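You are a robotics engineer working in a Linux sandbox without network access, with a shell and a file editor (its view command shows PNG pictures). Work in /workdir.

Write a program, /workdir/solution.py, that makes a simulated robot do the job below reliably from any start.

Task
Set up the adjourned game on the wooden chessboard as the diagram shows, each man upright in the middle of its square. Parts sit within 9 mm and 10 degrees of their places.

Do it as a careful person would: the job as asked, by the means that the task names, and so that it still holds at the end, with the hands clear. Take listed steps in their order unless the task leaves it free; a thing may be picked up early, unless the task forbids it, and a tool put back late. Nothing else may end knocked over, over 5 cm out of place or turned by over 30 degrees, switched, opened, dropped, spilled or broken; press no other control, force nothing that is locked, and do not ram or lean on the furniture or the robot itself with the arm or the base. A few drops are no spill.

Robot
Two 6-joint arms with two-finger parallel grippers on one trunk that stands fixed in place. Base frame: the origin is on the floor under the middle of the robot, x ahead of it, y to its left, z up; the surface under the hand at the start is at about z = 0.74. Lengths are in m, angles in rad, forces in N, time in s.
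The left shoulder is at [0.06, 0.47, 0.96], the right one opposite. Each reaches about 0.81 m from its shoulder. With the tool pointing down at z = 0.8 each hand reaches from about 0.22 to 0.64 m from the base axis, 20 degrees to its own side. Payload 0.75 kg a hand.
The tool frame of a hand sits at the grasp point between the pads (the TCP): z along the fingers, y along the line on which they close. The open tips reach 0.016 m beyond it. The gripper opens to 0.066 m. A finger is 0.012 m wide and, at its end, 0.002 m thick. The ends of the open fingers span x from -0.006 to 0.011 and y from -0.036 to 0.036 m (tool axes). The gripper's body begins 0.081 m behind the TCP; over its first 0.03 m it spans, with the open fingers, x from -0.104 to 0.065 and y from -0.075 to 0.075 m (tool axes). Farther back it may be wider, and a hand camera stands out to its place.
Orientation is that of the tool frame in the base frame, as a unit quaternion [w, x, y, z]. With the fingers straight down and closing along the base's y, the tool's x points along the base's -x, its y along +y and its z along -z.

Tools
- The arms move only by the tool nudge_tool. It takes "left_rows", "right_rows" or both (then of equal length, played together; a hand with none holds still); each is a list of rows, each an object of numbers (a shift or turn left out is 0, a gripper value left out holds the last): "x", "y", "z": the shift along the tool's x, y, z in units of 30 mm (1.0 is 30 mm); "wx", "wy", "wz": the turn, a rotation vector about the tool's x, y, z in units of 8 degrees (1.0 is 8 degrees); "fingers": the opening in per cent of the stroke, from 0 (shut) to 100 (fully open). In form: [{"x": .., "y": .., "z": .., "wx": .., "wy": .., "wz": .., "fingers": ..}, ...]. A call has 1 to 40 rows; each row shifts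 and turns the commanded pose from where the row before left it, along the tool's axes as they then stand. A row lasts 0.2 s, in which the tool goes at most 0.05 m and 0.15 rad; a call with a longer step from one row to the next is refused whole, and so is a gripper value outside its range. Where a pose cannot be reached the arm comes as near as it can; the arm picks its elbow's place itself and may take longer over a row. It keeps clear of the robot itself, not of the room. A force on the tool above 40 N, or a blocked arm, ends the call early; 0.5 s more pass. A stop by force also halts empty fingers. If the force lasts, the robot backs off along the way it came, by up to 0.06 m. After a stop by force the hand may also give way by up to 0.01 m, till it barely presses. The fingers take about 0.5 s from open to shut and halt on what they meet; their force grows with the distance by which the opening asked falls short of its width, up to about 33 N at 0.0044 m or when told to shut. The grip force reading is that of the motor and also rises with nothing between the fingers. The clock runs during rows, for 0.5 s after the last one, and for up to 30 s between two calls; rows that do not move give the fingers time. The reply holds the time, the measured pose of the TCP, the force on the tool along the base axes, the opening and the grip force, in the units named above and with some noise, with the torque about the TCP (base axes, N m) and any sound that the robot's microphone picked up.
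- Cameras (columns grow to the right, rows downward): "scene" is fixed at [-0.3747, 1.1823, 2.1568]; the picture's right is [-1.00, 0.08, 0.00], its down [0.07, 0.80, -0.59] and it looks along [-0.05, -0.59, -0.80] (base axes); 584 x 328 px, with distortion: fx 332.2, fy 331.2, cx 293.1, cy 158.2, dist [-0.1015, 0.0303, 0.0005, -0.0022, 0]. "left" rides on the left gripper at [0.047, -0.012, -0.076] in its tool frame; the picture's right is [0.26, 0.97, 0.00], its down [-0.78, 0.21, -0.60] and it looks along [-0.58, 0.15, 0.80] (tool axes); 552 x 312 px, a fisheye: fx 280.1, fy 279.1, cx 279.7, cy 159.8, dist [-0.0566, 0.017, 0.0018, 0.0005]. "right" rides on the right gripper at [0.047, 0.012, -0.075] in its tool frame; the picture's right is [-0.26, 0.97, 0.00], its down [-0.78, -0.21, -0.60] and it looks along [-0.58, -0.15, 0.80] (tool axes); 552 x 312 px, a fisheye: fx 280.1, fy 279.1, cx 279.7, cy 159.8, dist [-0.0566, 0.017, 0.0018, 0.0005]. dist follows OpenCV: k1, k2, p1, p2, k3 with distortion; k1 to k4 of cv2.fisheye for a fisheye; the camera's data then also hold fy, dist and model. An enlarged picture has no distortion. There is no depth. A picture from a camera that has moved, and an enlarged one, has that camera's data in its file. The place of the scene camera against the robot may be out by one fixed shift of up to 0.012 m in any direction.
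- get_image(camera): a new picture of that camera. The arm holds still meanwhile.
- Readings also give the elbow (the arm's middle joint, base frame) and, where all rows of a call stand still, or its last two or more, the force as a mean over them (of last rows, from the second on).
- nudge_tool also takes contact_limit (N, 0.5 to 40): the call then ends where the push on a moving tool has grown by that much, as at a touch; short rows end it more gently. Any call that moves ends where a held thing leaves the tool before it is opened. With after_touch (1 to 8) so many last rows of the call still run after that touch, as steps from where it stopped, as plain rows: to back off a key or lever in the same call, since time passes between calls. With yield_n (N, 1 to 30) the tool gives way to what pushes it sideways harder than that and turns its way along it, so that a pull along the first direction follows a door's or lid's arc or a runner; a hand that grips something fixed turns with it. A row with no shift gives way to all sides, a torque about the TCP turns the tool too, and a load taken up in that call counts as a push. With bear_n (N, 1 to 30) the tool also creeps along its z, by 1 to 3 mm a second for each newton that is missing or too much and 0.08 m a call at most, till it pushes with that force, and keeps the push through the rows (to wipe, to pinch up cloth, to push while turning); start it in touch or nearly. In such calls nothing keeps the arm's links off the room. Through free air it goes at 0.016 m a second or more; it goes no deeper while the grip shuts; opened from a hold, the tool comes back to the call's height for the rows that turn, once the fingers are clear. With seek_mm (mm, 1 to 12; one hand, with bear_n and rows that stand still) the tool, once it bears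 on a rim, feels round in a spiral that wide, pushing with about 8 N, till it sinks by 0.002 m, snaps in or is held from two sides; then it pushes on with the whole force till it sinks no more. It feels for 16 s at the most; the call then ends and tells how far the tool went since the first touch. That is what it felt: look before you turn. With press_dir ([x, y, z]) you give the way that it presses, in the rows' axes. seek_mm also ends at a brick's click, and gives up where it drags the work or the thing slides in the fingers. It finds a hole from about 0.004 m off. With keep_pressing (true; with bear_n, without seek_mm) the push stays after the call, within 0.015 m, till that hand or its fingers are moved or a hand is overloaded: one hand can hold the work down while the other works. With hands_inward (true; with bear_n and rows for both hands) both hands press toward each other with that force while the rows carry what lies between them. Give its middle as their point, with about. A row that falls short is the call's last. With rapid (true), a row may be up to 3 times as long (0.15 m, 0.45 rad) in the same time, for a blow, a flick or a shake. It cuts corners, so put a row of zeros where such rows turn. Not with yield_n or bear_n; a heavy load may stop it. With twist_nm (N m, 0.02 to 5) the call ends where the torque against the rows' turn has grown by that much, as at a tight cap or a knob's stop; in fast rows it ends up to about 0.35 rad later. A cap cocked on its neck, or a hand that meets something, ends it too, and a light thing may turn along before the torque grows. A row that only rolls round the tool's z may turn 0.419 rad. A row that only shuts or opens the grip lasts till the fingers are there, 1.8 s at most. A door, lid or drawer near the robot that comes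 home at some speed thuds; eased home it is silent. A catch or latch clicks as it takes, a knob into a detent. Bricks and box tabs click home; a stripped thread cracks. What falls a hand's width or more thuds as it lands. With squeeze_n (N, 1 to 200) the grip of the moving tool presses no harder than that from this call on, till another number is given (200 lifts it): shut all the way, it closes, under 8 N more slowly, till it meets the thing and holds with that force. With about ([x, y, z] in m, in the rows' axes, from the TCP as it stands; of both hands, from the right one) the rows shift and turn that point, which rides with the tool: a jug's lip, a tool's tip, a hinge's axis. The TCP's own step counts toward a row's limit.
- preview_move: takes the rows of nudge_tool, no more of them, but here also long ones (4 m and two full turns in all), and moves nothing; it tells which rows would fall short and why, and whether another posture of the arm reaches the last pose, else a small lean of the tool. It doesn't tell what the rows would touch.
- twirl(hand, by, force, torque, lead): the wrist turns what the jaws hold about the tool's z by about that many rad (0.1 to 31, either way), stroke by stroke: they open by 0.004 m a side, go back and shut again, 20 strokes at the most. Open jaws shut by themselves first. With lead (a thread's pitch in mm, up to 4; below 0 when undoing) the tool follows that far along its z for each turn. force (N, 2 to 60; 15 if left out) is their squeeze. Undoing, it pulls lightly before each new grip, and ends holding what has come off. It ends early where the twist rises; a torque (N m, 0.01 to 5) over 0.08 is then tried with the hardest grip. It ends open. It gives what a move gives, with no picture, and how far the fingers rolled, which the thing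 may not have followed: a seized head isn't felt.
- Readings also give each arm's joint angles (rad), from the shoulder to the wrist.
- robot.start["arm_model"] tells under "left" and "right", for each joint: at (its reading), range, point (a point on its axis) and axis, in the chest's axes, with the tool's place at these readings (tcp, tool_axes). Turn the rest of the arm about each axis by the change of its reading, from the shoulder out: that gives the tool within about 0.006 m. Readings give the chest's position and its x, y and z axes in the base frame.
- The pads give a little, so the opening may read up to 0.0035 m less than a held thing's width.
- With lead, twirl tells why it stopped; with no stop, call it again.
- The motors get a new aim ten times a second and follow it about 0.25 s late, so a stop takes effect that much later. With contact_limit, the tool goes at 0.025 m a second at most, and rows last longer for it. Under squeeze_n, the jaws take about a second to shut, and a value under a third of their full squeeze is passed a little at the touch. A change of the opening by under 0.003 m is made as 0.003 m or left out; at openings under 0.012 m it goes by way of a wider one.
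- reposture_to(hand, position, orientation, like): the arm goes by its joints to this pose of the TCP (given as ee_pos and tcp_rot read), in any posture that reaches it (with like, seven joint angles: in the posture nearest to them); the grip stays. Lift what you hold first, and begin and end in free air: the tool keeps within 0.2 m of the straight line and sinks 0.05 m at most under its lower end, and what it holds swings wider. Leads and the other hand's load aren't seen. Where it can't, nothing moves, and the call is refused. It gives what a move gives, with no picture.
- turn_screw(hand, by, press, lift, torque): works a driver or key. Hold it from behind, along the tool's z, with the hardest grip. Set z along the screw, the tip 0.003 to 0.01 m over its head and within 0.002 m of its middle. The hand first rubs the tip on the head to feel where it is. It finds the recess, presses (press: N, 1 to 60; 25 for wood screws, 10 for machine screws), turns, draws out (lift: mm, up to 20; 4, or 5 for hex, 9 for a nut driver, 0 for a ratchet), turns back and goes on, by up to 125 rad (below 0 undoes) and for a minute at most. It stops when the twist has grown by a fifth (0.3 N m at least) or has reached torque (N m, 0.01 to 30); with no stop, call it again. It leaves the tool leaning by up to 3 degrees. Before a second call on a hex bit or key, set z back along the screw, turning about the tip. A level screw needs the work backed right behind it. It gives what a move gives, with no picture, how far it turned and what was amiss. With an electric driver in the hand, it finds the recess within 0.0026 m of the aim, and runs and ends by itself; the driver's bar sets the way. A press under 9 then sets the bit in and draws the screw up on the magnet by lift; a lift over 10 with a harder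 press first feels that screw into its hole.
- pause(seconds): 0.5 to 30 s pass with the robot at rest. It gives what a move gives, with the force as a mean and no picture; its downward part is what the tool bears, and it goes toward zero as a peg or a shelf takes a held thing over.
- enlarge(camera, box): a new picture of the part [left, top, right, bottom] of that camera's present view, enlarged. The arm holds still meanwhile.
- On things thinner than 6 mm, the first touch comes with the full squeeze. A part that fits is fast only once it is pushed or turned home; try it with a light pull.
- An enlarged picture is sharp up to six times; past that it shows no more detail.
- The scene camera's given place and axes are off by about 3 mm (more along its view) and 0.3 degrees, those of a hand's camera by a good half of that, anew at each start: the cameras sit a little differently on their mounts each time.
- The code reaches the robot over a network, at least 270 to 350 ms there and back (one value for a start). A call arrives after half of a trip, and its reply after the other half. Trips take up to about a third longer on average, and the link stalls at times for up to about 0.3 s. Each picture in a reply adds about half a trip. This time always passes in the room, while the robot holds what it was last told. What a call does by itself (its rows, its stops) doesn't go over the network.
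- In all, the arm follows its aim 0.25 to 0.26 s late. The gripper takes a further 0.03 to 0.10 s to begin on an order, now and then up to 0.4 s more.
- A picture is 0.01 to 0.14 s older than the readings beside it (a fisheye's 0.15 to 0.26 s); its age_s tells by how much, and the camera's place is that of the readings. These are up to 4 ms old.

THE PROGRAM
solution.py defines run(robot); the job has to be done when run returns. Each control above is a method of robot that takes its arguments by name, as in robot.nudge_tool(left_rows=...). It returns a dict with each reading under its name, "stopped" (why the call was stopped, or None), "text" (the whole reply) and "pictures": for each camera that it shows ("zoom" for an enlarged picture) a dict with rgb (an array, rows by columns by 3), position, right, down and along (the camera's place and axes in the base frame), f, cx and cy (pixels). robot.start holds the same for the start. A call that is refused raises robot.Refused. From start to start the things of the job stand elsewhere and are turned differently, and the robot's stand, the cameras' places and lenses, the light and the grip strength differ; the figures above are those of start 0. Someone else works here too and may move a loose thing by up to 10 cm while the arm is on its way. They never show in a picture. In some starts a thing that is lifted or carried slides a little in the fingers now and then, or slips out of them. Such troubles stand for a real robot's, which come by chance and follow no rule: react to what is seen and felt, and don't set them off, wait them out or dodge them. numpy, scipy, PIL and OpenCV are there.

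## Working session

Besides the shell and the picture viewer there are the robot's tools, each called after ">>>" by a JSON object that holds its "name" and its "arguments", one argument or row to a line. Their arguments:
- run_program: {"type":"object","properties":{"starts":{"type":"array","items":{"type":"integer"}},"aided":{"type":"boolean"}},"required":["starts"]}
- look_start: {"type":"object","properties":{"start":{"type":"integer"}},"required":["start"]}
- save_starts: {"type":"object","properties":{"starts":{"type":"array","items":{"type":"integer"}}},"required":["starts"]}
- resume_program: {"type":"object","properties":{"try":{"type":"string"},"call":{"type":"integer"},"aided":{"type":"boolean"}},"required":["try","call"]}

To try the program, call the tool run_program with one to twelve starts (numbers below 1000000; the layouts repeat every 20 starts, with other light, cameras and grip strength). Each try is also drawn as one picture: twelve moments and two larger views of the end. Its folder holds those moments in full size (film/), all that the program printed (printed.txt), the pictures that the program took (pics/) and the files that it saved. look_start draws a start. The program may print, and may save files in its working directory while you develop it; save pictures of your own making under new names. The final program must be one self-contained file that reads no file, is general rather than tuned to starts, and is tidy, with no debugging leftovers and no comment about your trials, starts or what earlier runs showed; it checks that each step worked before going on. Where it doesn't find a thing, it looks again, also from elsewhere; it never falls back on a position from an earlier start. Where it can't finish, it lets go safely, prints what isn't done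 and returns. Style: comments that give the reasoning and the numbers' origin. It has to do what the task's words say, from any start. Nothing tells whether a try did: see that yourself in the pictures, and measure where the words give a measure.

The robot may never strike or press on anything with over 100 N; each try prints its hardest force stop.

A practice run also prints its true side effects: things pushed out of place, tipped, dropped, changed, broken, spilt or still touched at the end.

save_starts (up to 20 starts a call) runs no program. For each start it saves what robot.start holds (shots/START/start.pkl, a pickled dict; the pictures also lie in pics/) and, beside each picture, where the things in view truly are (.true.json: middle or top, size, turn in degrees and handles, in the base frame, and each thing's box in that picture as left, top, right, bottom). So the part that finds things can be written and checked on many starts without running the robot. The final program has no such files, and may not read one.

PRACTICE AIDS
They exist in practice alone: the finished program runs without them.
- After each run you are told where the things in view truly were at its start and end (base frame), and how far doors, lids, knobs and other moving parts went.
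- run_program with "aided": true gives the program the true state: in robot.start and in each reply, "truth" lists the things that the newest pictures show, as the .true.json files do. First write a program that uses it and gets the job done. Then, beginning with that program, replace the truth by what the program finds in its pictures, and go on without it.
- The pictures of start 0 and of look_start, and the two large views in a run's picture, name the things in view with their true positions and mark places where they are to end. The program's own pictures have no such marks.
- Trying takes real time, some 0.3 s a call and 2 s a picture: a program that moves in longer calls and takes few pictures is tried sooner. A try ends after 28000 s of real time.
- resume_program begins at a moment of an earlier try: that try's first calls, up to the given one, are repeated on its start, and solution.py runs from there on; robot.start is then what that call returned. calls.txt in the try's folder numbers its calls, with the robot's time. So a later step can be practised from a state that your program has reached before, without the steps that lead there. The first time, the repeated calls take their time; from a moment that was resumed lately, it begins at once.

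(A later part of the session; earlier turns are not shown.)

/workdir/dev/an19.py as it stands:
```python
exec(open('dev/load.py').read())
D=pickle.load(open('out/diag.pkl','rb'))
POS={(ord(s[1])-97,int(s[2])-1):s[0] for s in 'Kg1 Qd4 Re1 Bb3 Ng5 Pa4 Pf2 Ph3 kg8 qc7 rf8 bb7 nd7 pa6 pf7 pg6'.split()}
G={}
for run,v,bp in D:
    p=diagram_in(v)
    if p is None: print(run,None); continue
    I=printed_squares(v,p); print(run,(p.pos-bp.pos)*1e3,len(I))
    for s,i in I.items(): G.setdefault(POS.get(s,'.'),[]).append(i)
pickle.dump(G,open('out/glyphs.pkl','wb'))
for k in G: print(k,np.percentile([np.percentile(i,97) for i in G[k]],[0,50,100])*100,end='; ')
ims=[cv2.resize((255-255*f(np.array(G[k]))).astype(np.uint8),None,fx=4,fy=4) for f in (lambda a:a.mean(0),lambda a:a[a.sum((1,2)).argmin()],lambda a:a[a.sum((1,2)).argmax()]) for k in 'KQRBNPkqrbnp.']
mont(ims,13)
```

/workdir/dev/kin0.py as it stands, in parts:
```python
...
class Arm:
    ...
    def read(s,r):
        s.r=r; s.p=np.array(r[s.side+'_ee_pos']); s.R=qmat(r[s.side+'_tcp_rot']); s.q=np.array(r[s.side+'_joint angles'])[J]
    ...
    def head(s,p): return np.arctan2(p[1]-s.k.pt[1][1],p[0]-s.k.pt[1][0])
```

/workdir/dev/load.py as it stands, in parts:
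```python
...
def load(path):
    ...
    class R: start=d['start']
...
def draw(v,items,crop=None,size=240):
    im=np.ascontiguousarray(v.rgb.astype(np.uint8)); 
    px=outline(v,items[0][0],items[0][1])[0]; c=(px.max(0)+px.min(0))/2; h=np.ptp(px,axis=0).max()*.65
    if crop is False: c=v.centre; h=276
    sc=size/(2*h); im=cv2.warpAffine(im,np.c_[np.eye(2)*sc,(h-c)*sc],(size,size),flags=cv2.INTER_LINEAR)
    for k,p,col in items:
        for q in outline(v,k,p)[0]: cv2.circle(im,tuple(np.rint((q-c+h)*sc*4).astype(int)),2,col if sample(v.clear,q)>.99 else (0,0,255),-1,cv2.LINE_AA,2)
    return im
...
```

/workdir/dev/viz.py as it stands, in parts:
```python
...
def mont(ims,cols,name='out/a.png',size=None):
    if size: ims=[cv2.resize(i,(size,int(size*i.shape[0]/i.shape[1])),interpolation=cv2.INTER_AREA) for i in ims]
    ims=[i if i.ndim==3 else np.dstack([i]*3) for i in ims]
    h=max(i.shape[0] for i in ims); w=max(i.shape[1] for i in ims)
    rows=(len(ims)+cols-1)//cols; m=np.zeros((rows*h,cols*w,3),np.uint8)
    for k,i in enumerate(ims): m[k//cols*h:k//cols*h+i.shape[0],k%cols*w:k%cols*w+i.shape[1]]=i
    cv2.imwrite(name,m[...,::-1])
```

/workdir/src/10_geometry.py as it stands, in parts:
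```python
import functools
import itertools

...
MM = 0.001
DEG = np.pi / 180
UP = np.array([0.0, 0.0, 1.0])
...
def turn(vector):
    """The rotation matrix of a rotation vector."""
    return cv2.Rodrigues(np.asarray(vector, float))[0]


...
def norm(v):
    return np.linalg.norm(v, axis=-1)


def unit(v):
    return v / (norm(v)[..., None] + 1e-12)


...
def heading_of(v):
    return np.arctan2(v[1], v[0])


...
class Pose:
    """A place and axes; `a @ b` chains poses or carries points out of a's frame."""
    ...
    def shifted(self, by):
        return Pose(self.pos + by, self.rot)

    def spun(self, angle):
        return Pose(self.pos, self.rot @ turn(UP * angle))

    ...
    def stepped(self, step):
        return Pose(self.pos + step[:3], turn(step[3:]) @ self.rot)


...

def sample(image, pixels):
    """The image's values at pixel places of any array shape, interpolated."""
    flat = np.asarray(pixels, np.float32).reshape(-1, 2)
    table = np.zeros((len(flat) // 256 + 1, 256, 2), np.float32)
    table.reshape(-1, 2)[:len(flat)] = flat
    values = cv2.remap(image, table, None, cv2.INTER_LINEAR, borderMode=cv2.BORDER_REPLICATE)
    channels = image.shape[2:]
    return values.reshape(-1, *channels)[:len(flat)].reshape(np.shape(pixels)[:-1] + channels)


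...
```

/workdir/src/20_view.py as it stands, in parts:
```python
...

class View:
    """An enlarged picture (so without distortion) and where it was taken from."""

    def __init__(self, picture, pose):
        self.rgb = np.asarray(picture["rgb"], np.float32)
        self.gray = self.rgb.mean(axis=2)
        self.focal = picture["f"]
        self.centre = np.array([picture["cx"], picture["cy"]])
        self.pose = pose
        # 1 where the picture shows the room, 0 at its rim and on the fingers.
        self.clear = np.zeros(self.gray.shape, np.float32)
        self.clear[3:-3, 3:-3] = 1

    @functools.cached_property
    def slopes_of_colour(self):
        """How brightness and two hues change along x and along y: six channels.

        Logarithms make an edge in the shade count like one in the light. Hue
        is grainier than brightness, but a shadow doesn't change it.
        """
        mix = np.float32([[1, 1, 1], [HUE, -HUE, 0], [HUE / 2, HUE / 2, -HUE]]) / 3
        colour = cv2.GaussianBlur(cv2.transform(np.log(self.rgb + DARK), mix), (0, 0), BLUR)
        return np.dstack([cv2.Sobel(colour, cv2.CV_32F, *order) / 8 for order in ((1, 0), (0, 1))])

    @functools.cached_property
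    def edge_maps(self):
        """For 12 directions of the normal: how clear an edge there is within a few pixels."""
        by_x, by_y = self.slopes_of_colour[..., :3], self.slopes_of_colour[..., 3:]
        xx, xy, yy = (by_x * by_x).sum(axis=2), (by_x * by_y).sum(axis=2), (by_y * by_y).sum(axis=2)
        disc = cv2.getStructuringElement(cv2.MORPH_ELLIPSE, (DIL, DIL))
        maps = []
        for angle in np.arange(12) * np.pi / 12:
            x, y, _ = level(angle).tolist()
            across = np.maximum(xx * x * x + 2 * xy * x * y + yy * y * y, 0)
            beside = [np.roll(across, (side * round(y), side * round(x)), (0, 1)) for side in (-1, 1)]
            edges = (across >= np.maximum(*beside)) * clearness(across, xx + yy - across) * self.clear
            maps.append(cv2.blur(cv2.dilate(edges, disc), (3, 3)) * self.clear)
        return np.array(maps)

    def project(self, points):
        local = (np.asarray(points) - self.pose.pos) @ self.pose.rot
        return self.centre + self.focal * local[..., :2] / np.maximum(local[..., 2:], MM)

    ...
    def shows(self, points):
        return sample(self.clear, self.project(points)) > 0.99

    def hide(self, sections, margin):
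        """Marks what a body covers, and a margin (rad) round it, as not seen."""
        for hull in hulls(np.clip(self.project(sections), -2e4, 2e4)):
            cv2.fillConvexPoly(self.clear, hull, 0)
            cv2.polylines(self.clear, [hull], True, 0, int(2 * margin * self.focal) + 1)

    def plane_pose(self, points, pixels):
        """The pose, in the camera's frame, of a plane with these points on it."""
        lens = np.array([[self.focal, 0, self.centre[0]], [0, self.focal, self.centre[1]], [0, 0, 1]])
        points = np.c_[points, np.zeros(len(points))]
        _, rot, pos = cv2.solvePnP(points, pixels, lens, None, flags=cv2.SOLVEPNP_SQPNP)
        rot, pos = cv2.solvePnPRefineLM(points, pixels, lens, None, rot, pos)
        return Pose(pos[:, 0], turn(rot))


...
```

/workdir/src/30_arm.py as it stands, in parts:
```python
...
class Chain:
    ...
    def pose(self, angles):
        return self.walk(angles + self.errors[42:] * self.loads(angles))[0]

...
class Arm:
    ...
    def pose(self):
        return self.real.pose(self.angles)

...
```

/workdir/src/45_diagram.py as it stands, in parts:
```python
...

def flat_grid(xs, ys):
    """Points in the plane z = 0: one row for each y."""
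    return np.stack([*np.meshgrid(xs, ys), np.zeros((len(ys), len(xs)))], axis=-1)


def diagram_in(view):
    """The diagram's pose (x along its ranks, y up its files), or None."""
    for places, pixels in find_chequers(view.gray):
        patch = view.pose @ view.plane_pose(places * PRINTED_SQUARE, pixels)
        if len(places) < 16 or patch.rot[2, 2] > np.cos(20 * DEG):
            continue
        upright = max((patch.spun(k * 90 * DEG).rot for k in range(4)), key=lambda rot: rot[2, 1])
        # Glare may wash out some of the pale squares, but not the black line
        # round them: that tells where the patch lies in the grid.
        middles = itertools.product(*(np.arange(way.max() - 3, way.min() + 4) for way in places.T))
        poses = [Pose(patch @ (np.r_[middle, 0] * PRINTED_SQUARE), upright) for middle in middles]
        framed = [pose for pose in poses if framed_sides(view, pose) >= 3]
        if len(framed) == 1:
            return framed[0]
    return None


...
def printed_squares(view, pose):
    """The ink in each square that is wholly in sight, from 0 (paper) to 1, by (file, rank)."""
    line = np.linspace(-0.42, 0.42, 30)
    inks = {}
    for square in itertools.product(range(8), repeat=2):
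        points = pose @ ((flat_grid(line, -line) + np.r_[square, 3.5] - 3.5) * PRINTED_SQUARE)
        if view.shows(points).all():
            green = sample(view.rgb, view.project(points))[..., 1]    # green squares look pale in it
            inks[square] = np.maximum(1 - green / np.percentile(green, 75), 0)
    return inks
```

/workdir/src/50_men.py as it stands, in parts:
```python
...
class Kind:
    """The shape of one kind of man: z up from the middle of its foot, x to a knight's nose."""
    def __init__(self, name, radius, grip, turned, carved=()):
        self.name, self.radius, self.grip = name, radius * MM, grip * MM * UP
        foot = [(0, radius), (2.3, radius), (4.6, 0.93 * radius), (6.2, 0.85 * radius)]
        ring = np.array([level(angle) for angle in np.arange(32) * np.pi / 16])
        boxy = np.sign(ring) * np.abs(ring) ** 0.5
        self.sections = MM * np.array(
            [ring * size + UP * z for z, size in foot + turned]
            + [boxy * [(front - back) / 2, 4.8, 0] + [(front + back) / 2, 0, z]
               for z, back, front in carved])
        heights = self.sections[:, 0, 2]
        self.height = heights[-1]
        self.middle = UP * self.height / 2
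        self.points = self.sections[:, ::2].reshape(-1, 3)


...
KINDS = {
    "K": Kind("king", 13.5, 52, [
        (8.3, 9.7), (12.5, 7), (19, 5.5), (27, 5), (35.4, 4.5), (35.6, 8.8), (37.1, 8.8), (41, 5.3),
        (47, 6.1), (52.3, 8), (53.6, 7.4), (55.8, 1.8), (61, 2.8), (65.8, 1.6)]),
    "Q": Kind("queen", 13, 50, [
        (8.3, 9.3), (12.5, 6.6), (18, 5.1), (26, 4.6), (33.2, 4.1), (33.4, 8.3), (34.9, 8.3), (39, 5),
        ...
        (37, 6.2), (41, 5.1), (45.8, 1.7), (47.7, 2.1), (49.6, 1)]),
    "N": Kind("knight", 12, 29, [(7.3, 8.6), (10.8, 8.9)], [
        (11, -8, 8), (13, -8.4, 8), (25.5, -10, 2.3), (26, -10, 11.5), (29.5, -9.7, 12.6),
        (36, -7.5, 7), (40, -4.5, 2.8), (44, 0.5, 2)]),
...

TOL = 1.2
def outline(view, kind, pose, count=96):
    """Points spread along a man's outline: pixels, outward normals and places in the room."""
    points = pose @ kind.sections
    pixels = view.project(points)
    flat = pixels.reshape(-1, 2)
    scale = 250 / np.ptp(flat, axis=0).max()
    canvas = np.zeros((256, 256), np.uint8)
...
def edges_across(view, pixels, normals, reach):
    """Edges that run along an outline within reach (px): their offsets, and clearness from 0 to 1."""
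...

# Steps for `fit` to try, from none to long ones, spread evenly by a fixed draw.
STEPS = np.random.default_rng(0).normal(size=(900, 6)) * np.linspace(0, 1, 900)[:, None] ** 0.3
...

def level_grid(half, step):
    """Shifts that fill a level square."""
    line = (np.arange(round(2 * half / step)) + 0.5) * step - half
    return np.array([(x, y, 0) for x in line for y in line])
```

View /workdir/out/a.png

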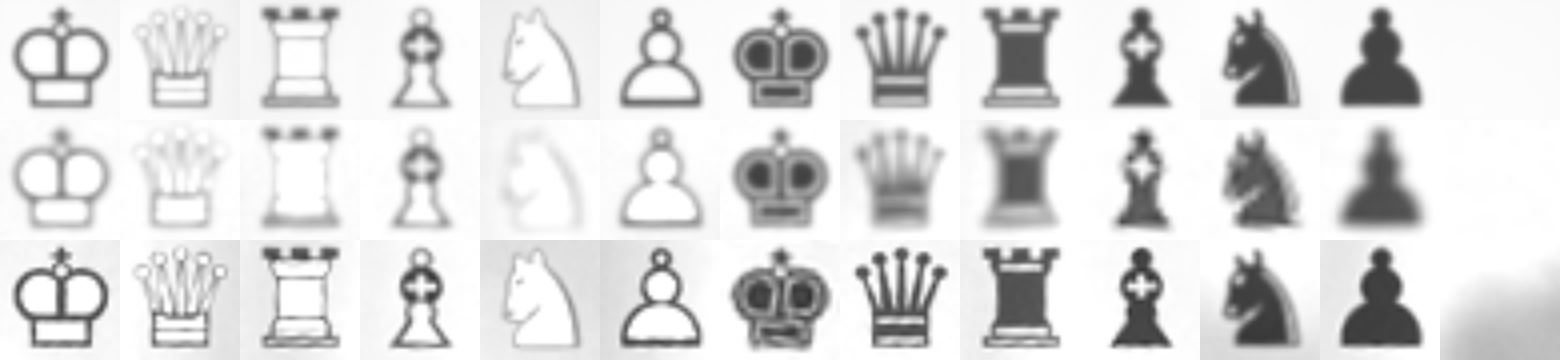

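```bash
cd /workdir && python3 - <<'E'
import pickle,numpy as np,cv2
G=pickle.load(open('out/glyphs.pkl','rb')); lines=[]
for ks in ('KQRBNP','kqrbnp'):
    T=[cv2.resize(np.mean(G[k],0),(15,15),interpolation=cv2.INTER_AREA) for k in ks]; T=[(t-t.min())/(np.percentile(t,96)-t.min()) for t in T]
    for r in range(14): lines.append(' '.join(''.join('.+#'[int(x>.28)+int(x>.7)] for x in t[r]) for t in T))
s=open('src/45_diagram.py').read()
s=s.replace('''

def flat_grid''','''
# The usual chess signs as they fill a square, white above black. Capitals
# stand for the white men, as in chess notation.
LETTERS = "KQRBNPkqrbnp"
SIGNS = """
'''+'\n'.join(lines)+'''
"""


def flat_grid''',1)
s=s.replace("inks[square] = np.maximum(1 - green / np.percentile(green, 75), 0)","inks[square] = 1 - green / np.percentile(green, 75)").replace(", from 0 (paper) to 1, by",", by")
s+='''def letter_for(ink):
    """The letter of the sign in a square: "" if it is empty, None if that is unclear."""
    def strokes(picture):    # leaves out shadows, which are soft
        return (picture - cv2.GaussianBlur(picture, (0, 0), 2.5)).ravel()

    signs = np.array([[".+#".index(mark) for mark in word] for word in SIGNS.split()], float)
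    signs = signs.reshape(2, 14, 6, 15).transpose(0, 2, 1, 3).reshape(12, 14, 15)
    seen = strokes(cv2.resize(ink, (15, 15), interpolation=cv2.INTER_AREA)[:14])
    likeness = np.array([unit(strokes(sign)) @ seen for sign in signs]) / np.hypot(norm(seen), 0.2)
    if likeness.max() < 0.35:
        return ""
    return LETTERS[likeness.argmax()] if likeness.max() > 0.6 else None


'''
open('src/45_diagram.py','w').write(s); print('\n'.join(lines))
E
cat >> dev/an19.py <<'E'
import collections
print(); print({k:dict(collections.Counter(letter_for(i) for i in G[k])) for k in G})
E
python3 dev/an19.py | tail -1
```

```text
............... ............... .......+....... ............... ++++++++.....++ ...............
......+#+...... ....+++.+++.... ..+##+###.##+.. ......+++...... +++++++#+....++ ......+##......
......+#+...... .....+.+++.+... ...##+###+##... ......+.+...... ++++#+#++.....+ ......#+#......
....++#+#+++... ..++++.#++#+++. ...+.......+... ......###...... ++++#...#+..... ......###......
..+#++###++#+.. ..++++.#++++++. ....+.....+.... .....#####..... +++#+....#+.... .....#+.+#.....
..#....#+...#+. ..++.++++++#+.. ....+.....+.... .....#+.+#+.... +.+#++...+#.... .....#...#+....
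.+#....#+...+#. ...++.++++++... ....+.....+.... .....##+##+.... +.+#......#+... .....#...#+....
.+#....#+...+#. ...++.++++++... ....+.....+.... .....+####..... +.+#......+#... .....##+##.....
..#....#+...#+. ...+#++.++#+... ....+.....+.... .....++.++..... +.+#...+...#... ....##+++##....
..+#########+.. ...+#######+... ....++....+.... .....++..+..... +.+#++#....#+.. ...#+.....+#...
...+#.....+#... ...+#.....++... ...++.....++... .....++..+..... +..+##.....#+.. ...#.......#+..
...++.....++... ...+#...+.#+... ...++.....++... .....#...++.... ....+......+#.. ..++.......+#..
....#+++++++... ...+#+++++#+... ..+#########+.. ....#+...+#.... ....#......+#.. ..+##########..
....+++++++.... ....+++++##.... ...+++++++++... ....+++++++.... ....+++++++#+.. ...++++++++++..
............... ............... ............... ............... ............... ...............
.......++...... ....+..#+.+.... ...##.+#+.+#+.. ......+#+...... .......+....... ......+#+......
......+#+...... ....##.#++#.... ...+#+###+#+... ......+##...... ....+++#....... ......+##......
....+++++++.... ..++++.+.++.+.. ....#+++++#+... ......+##...... ....+###+...... ......+##......
...#++#++++++.. ..#+.#.#.+++#.. ....+######.... .....+#+##..... ....+###++..... .....+###+.....
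..#+##+#+##++.. ...+.#.#.++++.. ....+#####+.... .....++..+..... ...++####+..... .....#####.....
..+#####+###++. ...+.#+#+#++... ....+#####+.... .....++.+#..... ...+######+.... .....#####.....
..+#####+###++. ...++#+#+#++... ....+#####+.... .....+###+..... ...+######+.... .....+####.....
..++##+#+##+#.. ....#######.... ....+#####+.... ......###+..... ...+######++... ....+#####+....
...#+++##++#+.. ....#######.... ....+#####+.... ......###+..... ...+#++####+... ...+#######+...
...+++++++++... ....#+++++#.... ....#######.... .....+###+..... .....+#####+... ...#########+..
....+#####++... ....#######.... ....+.....++... .....#####+.... ....+######+... ..+#########+..
....++++++++... ....#++++++.... ...++++++++++.. ....+######.... ....+######++.. ..+#########+..
....+++++++.... ....+++++++.... ...+++++++++... .....++++++.... .....++++++.... ...++..........
{'.': {'': 764, None: 3}, 'P': {'P': 44}, 'p': {'p': 49}, 'B': {'B': 8}, 'b': {'b': 13}, 'q': {'q': 17}, 'Q': {'Q': 16}, 'n': {'n': 19}, 'R': {'R': 17}, 'r': {'r': 21}, 'K': {'K': 19}, 'N': {'N': 21}, 'k': {'k': 21}}
```

```bash
cd /workdir && python3 - <<'E'
import pickle,numpy as np,cv2,re
G=pickle.load(open('out/glyphs.pkl','rb')); lines=[]
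for ks in ('KQRBNP','kqrbnp'):
    T=[]
    for k in ks:
        m=np.mean(G[k],0).astype(np.float32)
        if k.isupper(): m=cv2.morphologyEx(m,cv2.MORPH_TOPHAT,np.ones((7,7)))
        T.append(cv2.resize(m,(15,15),interpolation=cv2.INTER_AREA))
    T=[(t-t.min())/(np.percentile(t,96)-t.min()) for t in T]
    for r in range(14): lines.append(' '.join(''.join('.+#'[int(x>.3)+int(x>.7)] for x in t[r]) for t in T))
s=open('src/45_diagram.py').read()
s=re.sub(r'SIGNS = """\n.*?"""','SIGNS = """\n'+'\n'.join(lines)+'\n"""',s,count=1,flags=re.S)
a=s.index('def flat_grid'); b=s.index('def diagram_in'); fg=s[a:b]; s=s[:a]+s[b:]
open('src/45_diagram.py','w').write(s)

s=open('src/50_men.py').read()
a=s.index('def level_grid'); lg=s[a:]; s=s[:a]
a=s.index('# Steps for `fit`')
s=s[:a]+'''def edge_gains(view, kind, pose, width):
    """For each outline point in sight: what it gains by moving to each of CELLS, and its slopes."""
    pixels, normals, points = outline(view, kind, pose)
    width = max(width * view.focal / norm(pose @ kind.middle - view.pose.pos), 0.8)
    offsets, clear = edges_across(view, pixels, normals, 3 * width)
    near = np.exp(-((offsets[..., None] - CELLS * width) / max(width / 2.5, TOL)) ** 2 / 2)
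    slopes = np.einsum("na,nab->nb", normals, view.slopes(points, pose.pos)) / width
    seen = sample(view.clear, pixels) > 0.99
    return (clear[..., None] * near).max(axis=1)[seen], slopes[seen]


def fit(views, kind, pose, freedom, reach=1.5 * MM):
    """Moves a man's model onto the edges in pictures, in ever finer steps.

    `freedom` has a row for each way in which it may move (shift, and turn
    about its foot), as long as the doubt about it. Gives a score, which is
    about the share of the outline in sight that lies on edges, and the pose.
    """
    moved = np.zeros(len(freedom))
    for width in np.geomspace(reach, 0.25 * MM, 3 + int(reach / MM)):
        parts = [edge_gains(view, kind, pose.stepped(moved @ freedom), width) for view in views]
        gains, slopes = (np.concatenate(part) for part in zip(*parts))
        slopes = slopes @ freedom.T
        # The steps are scaled to move the outline by about `width`, whichever way they go.
        spread = np.linalg.inv(slopes.T @ slopes / (len(slopes) + 1) + np.eye(len(moved)))
        steps = STEPS[:, :len(moved)] @ np.linalg.cholesky(spread / len(moved)).T
        reached = np.clip(np.rint(6 * steps @ slopes.T).astype(int) + 18, 0, 36)
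        scores = gains[np.arange(len(gains)), reached].sum(axis=1)
        best = (scores - norm(moved + steps) ** 2).argmax()
        moved = moved + steps[best]
    # The 8 keeps a small scrap of outline from scoring high.
    return scores[best] / (len(gains) + 8), pose.stepped(moved @ freedom)


def scan(views, kind, pose, shifts):
    """The best of many small shifts of a man, by a rough score: that score and the pose."""
    hits, seen = np.zeros((2, len(shifts)))
    for view in views:
        pixels, normals, points = outline(view, kind, pose, count=48)
        pixels = view.project(points + shifts[:, None]) + pixels - view.project(points)
        columns, rows = np.clip(pixels + 0.5, 0, np.array(view.gray.shape[::-1]) - 1).astype(int).T
        ways = np.rint(heading_of(normals.T) * 12 / np.pi).astype(int) % 12
        clear = view.clear[rows, columns]
        hits += (view.edge_maps[ways[:, None], rows, columns] * clear).sum(axis=0)
        seen += clear.sum(axis=0)
    scores = hits / (seen + 8)
    return scores.max(), pose.shifted(shifts[scores.argmax()])


def freedom_of(pose, pivot, shifts, turns=()):
    """Rows for `fit`: shifts, and turns about a point."""
    return np.array([np.r_[shift, 0, 0, 0] for shift in shifts]
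                    + [np.r_[np.cross(way, pose.pos - pivot), way] for way in turns])


def best_of(results):
    """Of tuples that begin with a score, the one with the highest."""
    return max(results, key=lambda result: result[0], default=None)


def tilt_of(pose):
    return np.arccos(np.clip(pose.rot[2, 2], -1, 1))


def is_lying(pose):
    return tilt_of(pose) > 20 * DEG


class Man:
    def __init__(self, letter, pose):
        self.letter, self.kind, self.pose = letter, KINDS[letter.upper()], pose

    def __str__(self):
        return ("white " if self.letter.isupper() else "black ") + self.kind.name

    @property
    def points(self):
        return self.pose @ self.kind.points

    @property
    def middle(self):
        return self.pose @ self.kind.middle

    def share_in(self, view):
        """How much of the man a picture would show, near enough to judge by."""
        return view.shows(self.points).mean() * (norm(self.middle - view.pose.pos) < 0.38)

    def brightness(self, views):
        """Its brightness against the light parts of the pictures."""
        axis = self.pose @ (self.kind.points * [0.6, 0.6, 0.95])
        return np.median(np.concatenate([
            sample(view.gray, view.project(axis))[view.shows(axis)] / np.percentile(view.gray, 90)
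            for view in views]))


'''
s=s.replace('''TOL = 1.2
''','''TOL = 1.2
CELLS = np.linspace(-3, 3, 37)    # places across an outline, in units of the search's width
# Steps for `fit` to try, from none to long ones, spread by a fixed draw.
STEPS = np.random.default_rng(0).normal(size=(900, 6)) * np.linspace(0, 1, 900)[:, None] ** 0.3


''')
s=s.replace('''        self.points = self.sections[:, ::2].reshape(-1, 3)
''','''        self.points = self.sections[:, ::4].reshape(-1, 3)
        self.is_round = not carved
        # How it can rest on a level spot: on its foot, or on the foot's rim and its head.
        self.standing = [Pose().spun(k * 30 * DEG) for k in range(12 if carved else 1)]
        dip = np.arctan((self.radius - self.sections[2:, 8, 1]) / (heights[2:] - heights[1])).min()
        lying = Pose(UP * self.radius, turn([0, 90 * DEG + dip, 0]))
        self.lying = [Pose().spun(k * 10 * DEG) @ lying.spun(side * 90 * DEG)
                      for k in range(36) for side in ((-1, 1) if carved else (0,))]
''').replace('Kind("knight", 12, 29,','Kind("knight", 12, 27,').replace("(13, -8.4, 8), (25.5","(13, -8.4, 8), (19, -9.6, 5.3), (25.5")
open('src/50_men.py','w').write(s)
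s=open('src/10_geometry.py').read()
s=s.replace('def sample(',fg+'''def level_grid(half, step):
    """Shifts that fill a level square."""
    line = (np.arange(round(2 * half / step)) + 0.5) * step - half
    return flat_grid(line, line).reshape(-1, 3)


def sample(''').replace('import functools\n','import collections\nimport copy\n')
open('src/10_geometry.py','w').write(s)

s=open('src/20_view.py').read()
a=s.index('    @functools.cached_property'); b=s.index('    def project(')
body=s[a:b]; s=s[:a]+s[b:]
body=body.replace('    @functools.cached_property\n','')
body=''.join(l[4:] if l.startswith('    ') else l for l in body.splitlines(True))
body=body.replace('def slopes_of_colour(self)','def slopes_of_colour(rgb)').replace('self.rgb','rgb').replace('def edge_maps(self)','\ndef edge_maps(slopes)').replace('self.slopes_of_colour','slopes').replace(' * self.clear','')
s=s.replace('class View:',body+'\nclass View:')
s=s.replace('''        self.focal = picture''','''        self.slopes_of_colour = slopes_of_colour(self.rgb)
        self.edge_maps = edge_maps(self.slopes_of_colour)
        self.focal = picture''')
s=s.replace('''    def plane_pose(''','''    def without(self, men):
        """The same picture with these men marked as not seen."""
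        view = copy.copy(self)
        view.clear = self.clear.copy()
        for man in men:
            if self.shows(man.points).any():
                view.hide(man.pose @ man.kind.sections, margin=0.005)
        return view

    def plane_pose(''')
open('src/20_view.py','w').write(s)
E
cat > dev/an20.py <<'E'
exec(open('dev/load.py').read())
S=pickle.load(open('out/set1.pkl','rb')); R={}
for run,tag,v,men in S:
    for name,p in men:
        m=Man([k for k in KINDS if KINDS[k].name==name.split()[-1]][0],p); R.setdefault((name[0],tag.split()[0]),[]).append(m.brightness([v]))
for k in sorted(R): print(k,np.percentile(R[k],[0,10,50,90,100])*100)
# tray mosaics
ims=[]
for run in ('005_start1','005_start14','005_start15'):
    d,arms,B,W,view=load('runs/'+run); P=flat_grid(np.arange(.15,.8,.002),np.arange(-.55,.55,.002))+UP*(B.pose.pos[2]-.008)
    g=0;n=0
    for e in d['log']:
        if e['tag'] in('tray',):
            v=view(e); c=sample(v.rgb,v.project(P))+5; s=v.shows(P)&(norm(P-v.pose.pos)<.42); g=g+s*np.log(c[...,1]/c[...,0]); n=n+s
    ims.append(cv2.applyColorMap(np.clip(128+250*g/np.maximum(n,1),0,255).astype(np.uint8),cv2.COLORMAP_JET)[...,::-1])
    e=d['log'][2]; v=view(e); ims.append(sample(v.rgb,v.project(B.pose@flat_grid(np.arange(-.19,.19,.0012),-np.arange(-.19,.19,.0012)))).astype(np.uint8))
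mont(ims,6)
E
python3 dev/an20.py
```

```text
('b', 'fallen') [ 30.1  35.2  40.6  43.7  46.7]
('b', 'hover') [ 34.4  40.5  53.1  65.4  72.9]
('b', 'placed') [ 35.2  39.5  50.8  52.6  54.8]
('b', 'tray') [ 31.5  36.7  44.6  51.5  57.3]
('w', 'fallen') [  57.1   63.5   94.8  109.4  110.2]
('w', 'hover') [  89.8   94.5  114.4  120.5  122.9]
('w', 'placed') [  86.8   95.7  106.8  111.2  111.3]
('w', 'tray') [  50.4   66.5   98.7  116.5  124.6]
```

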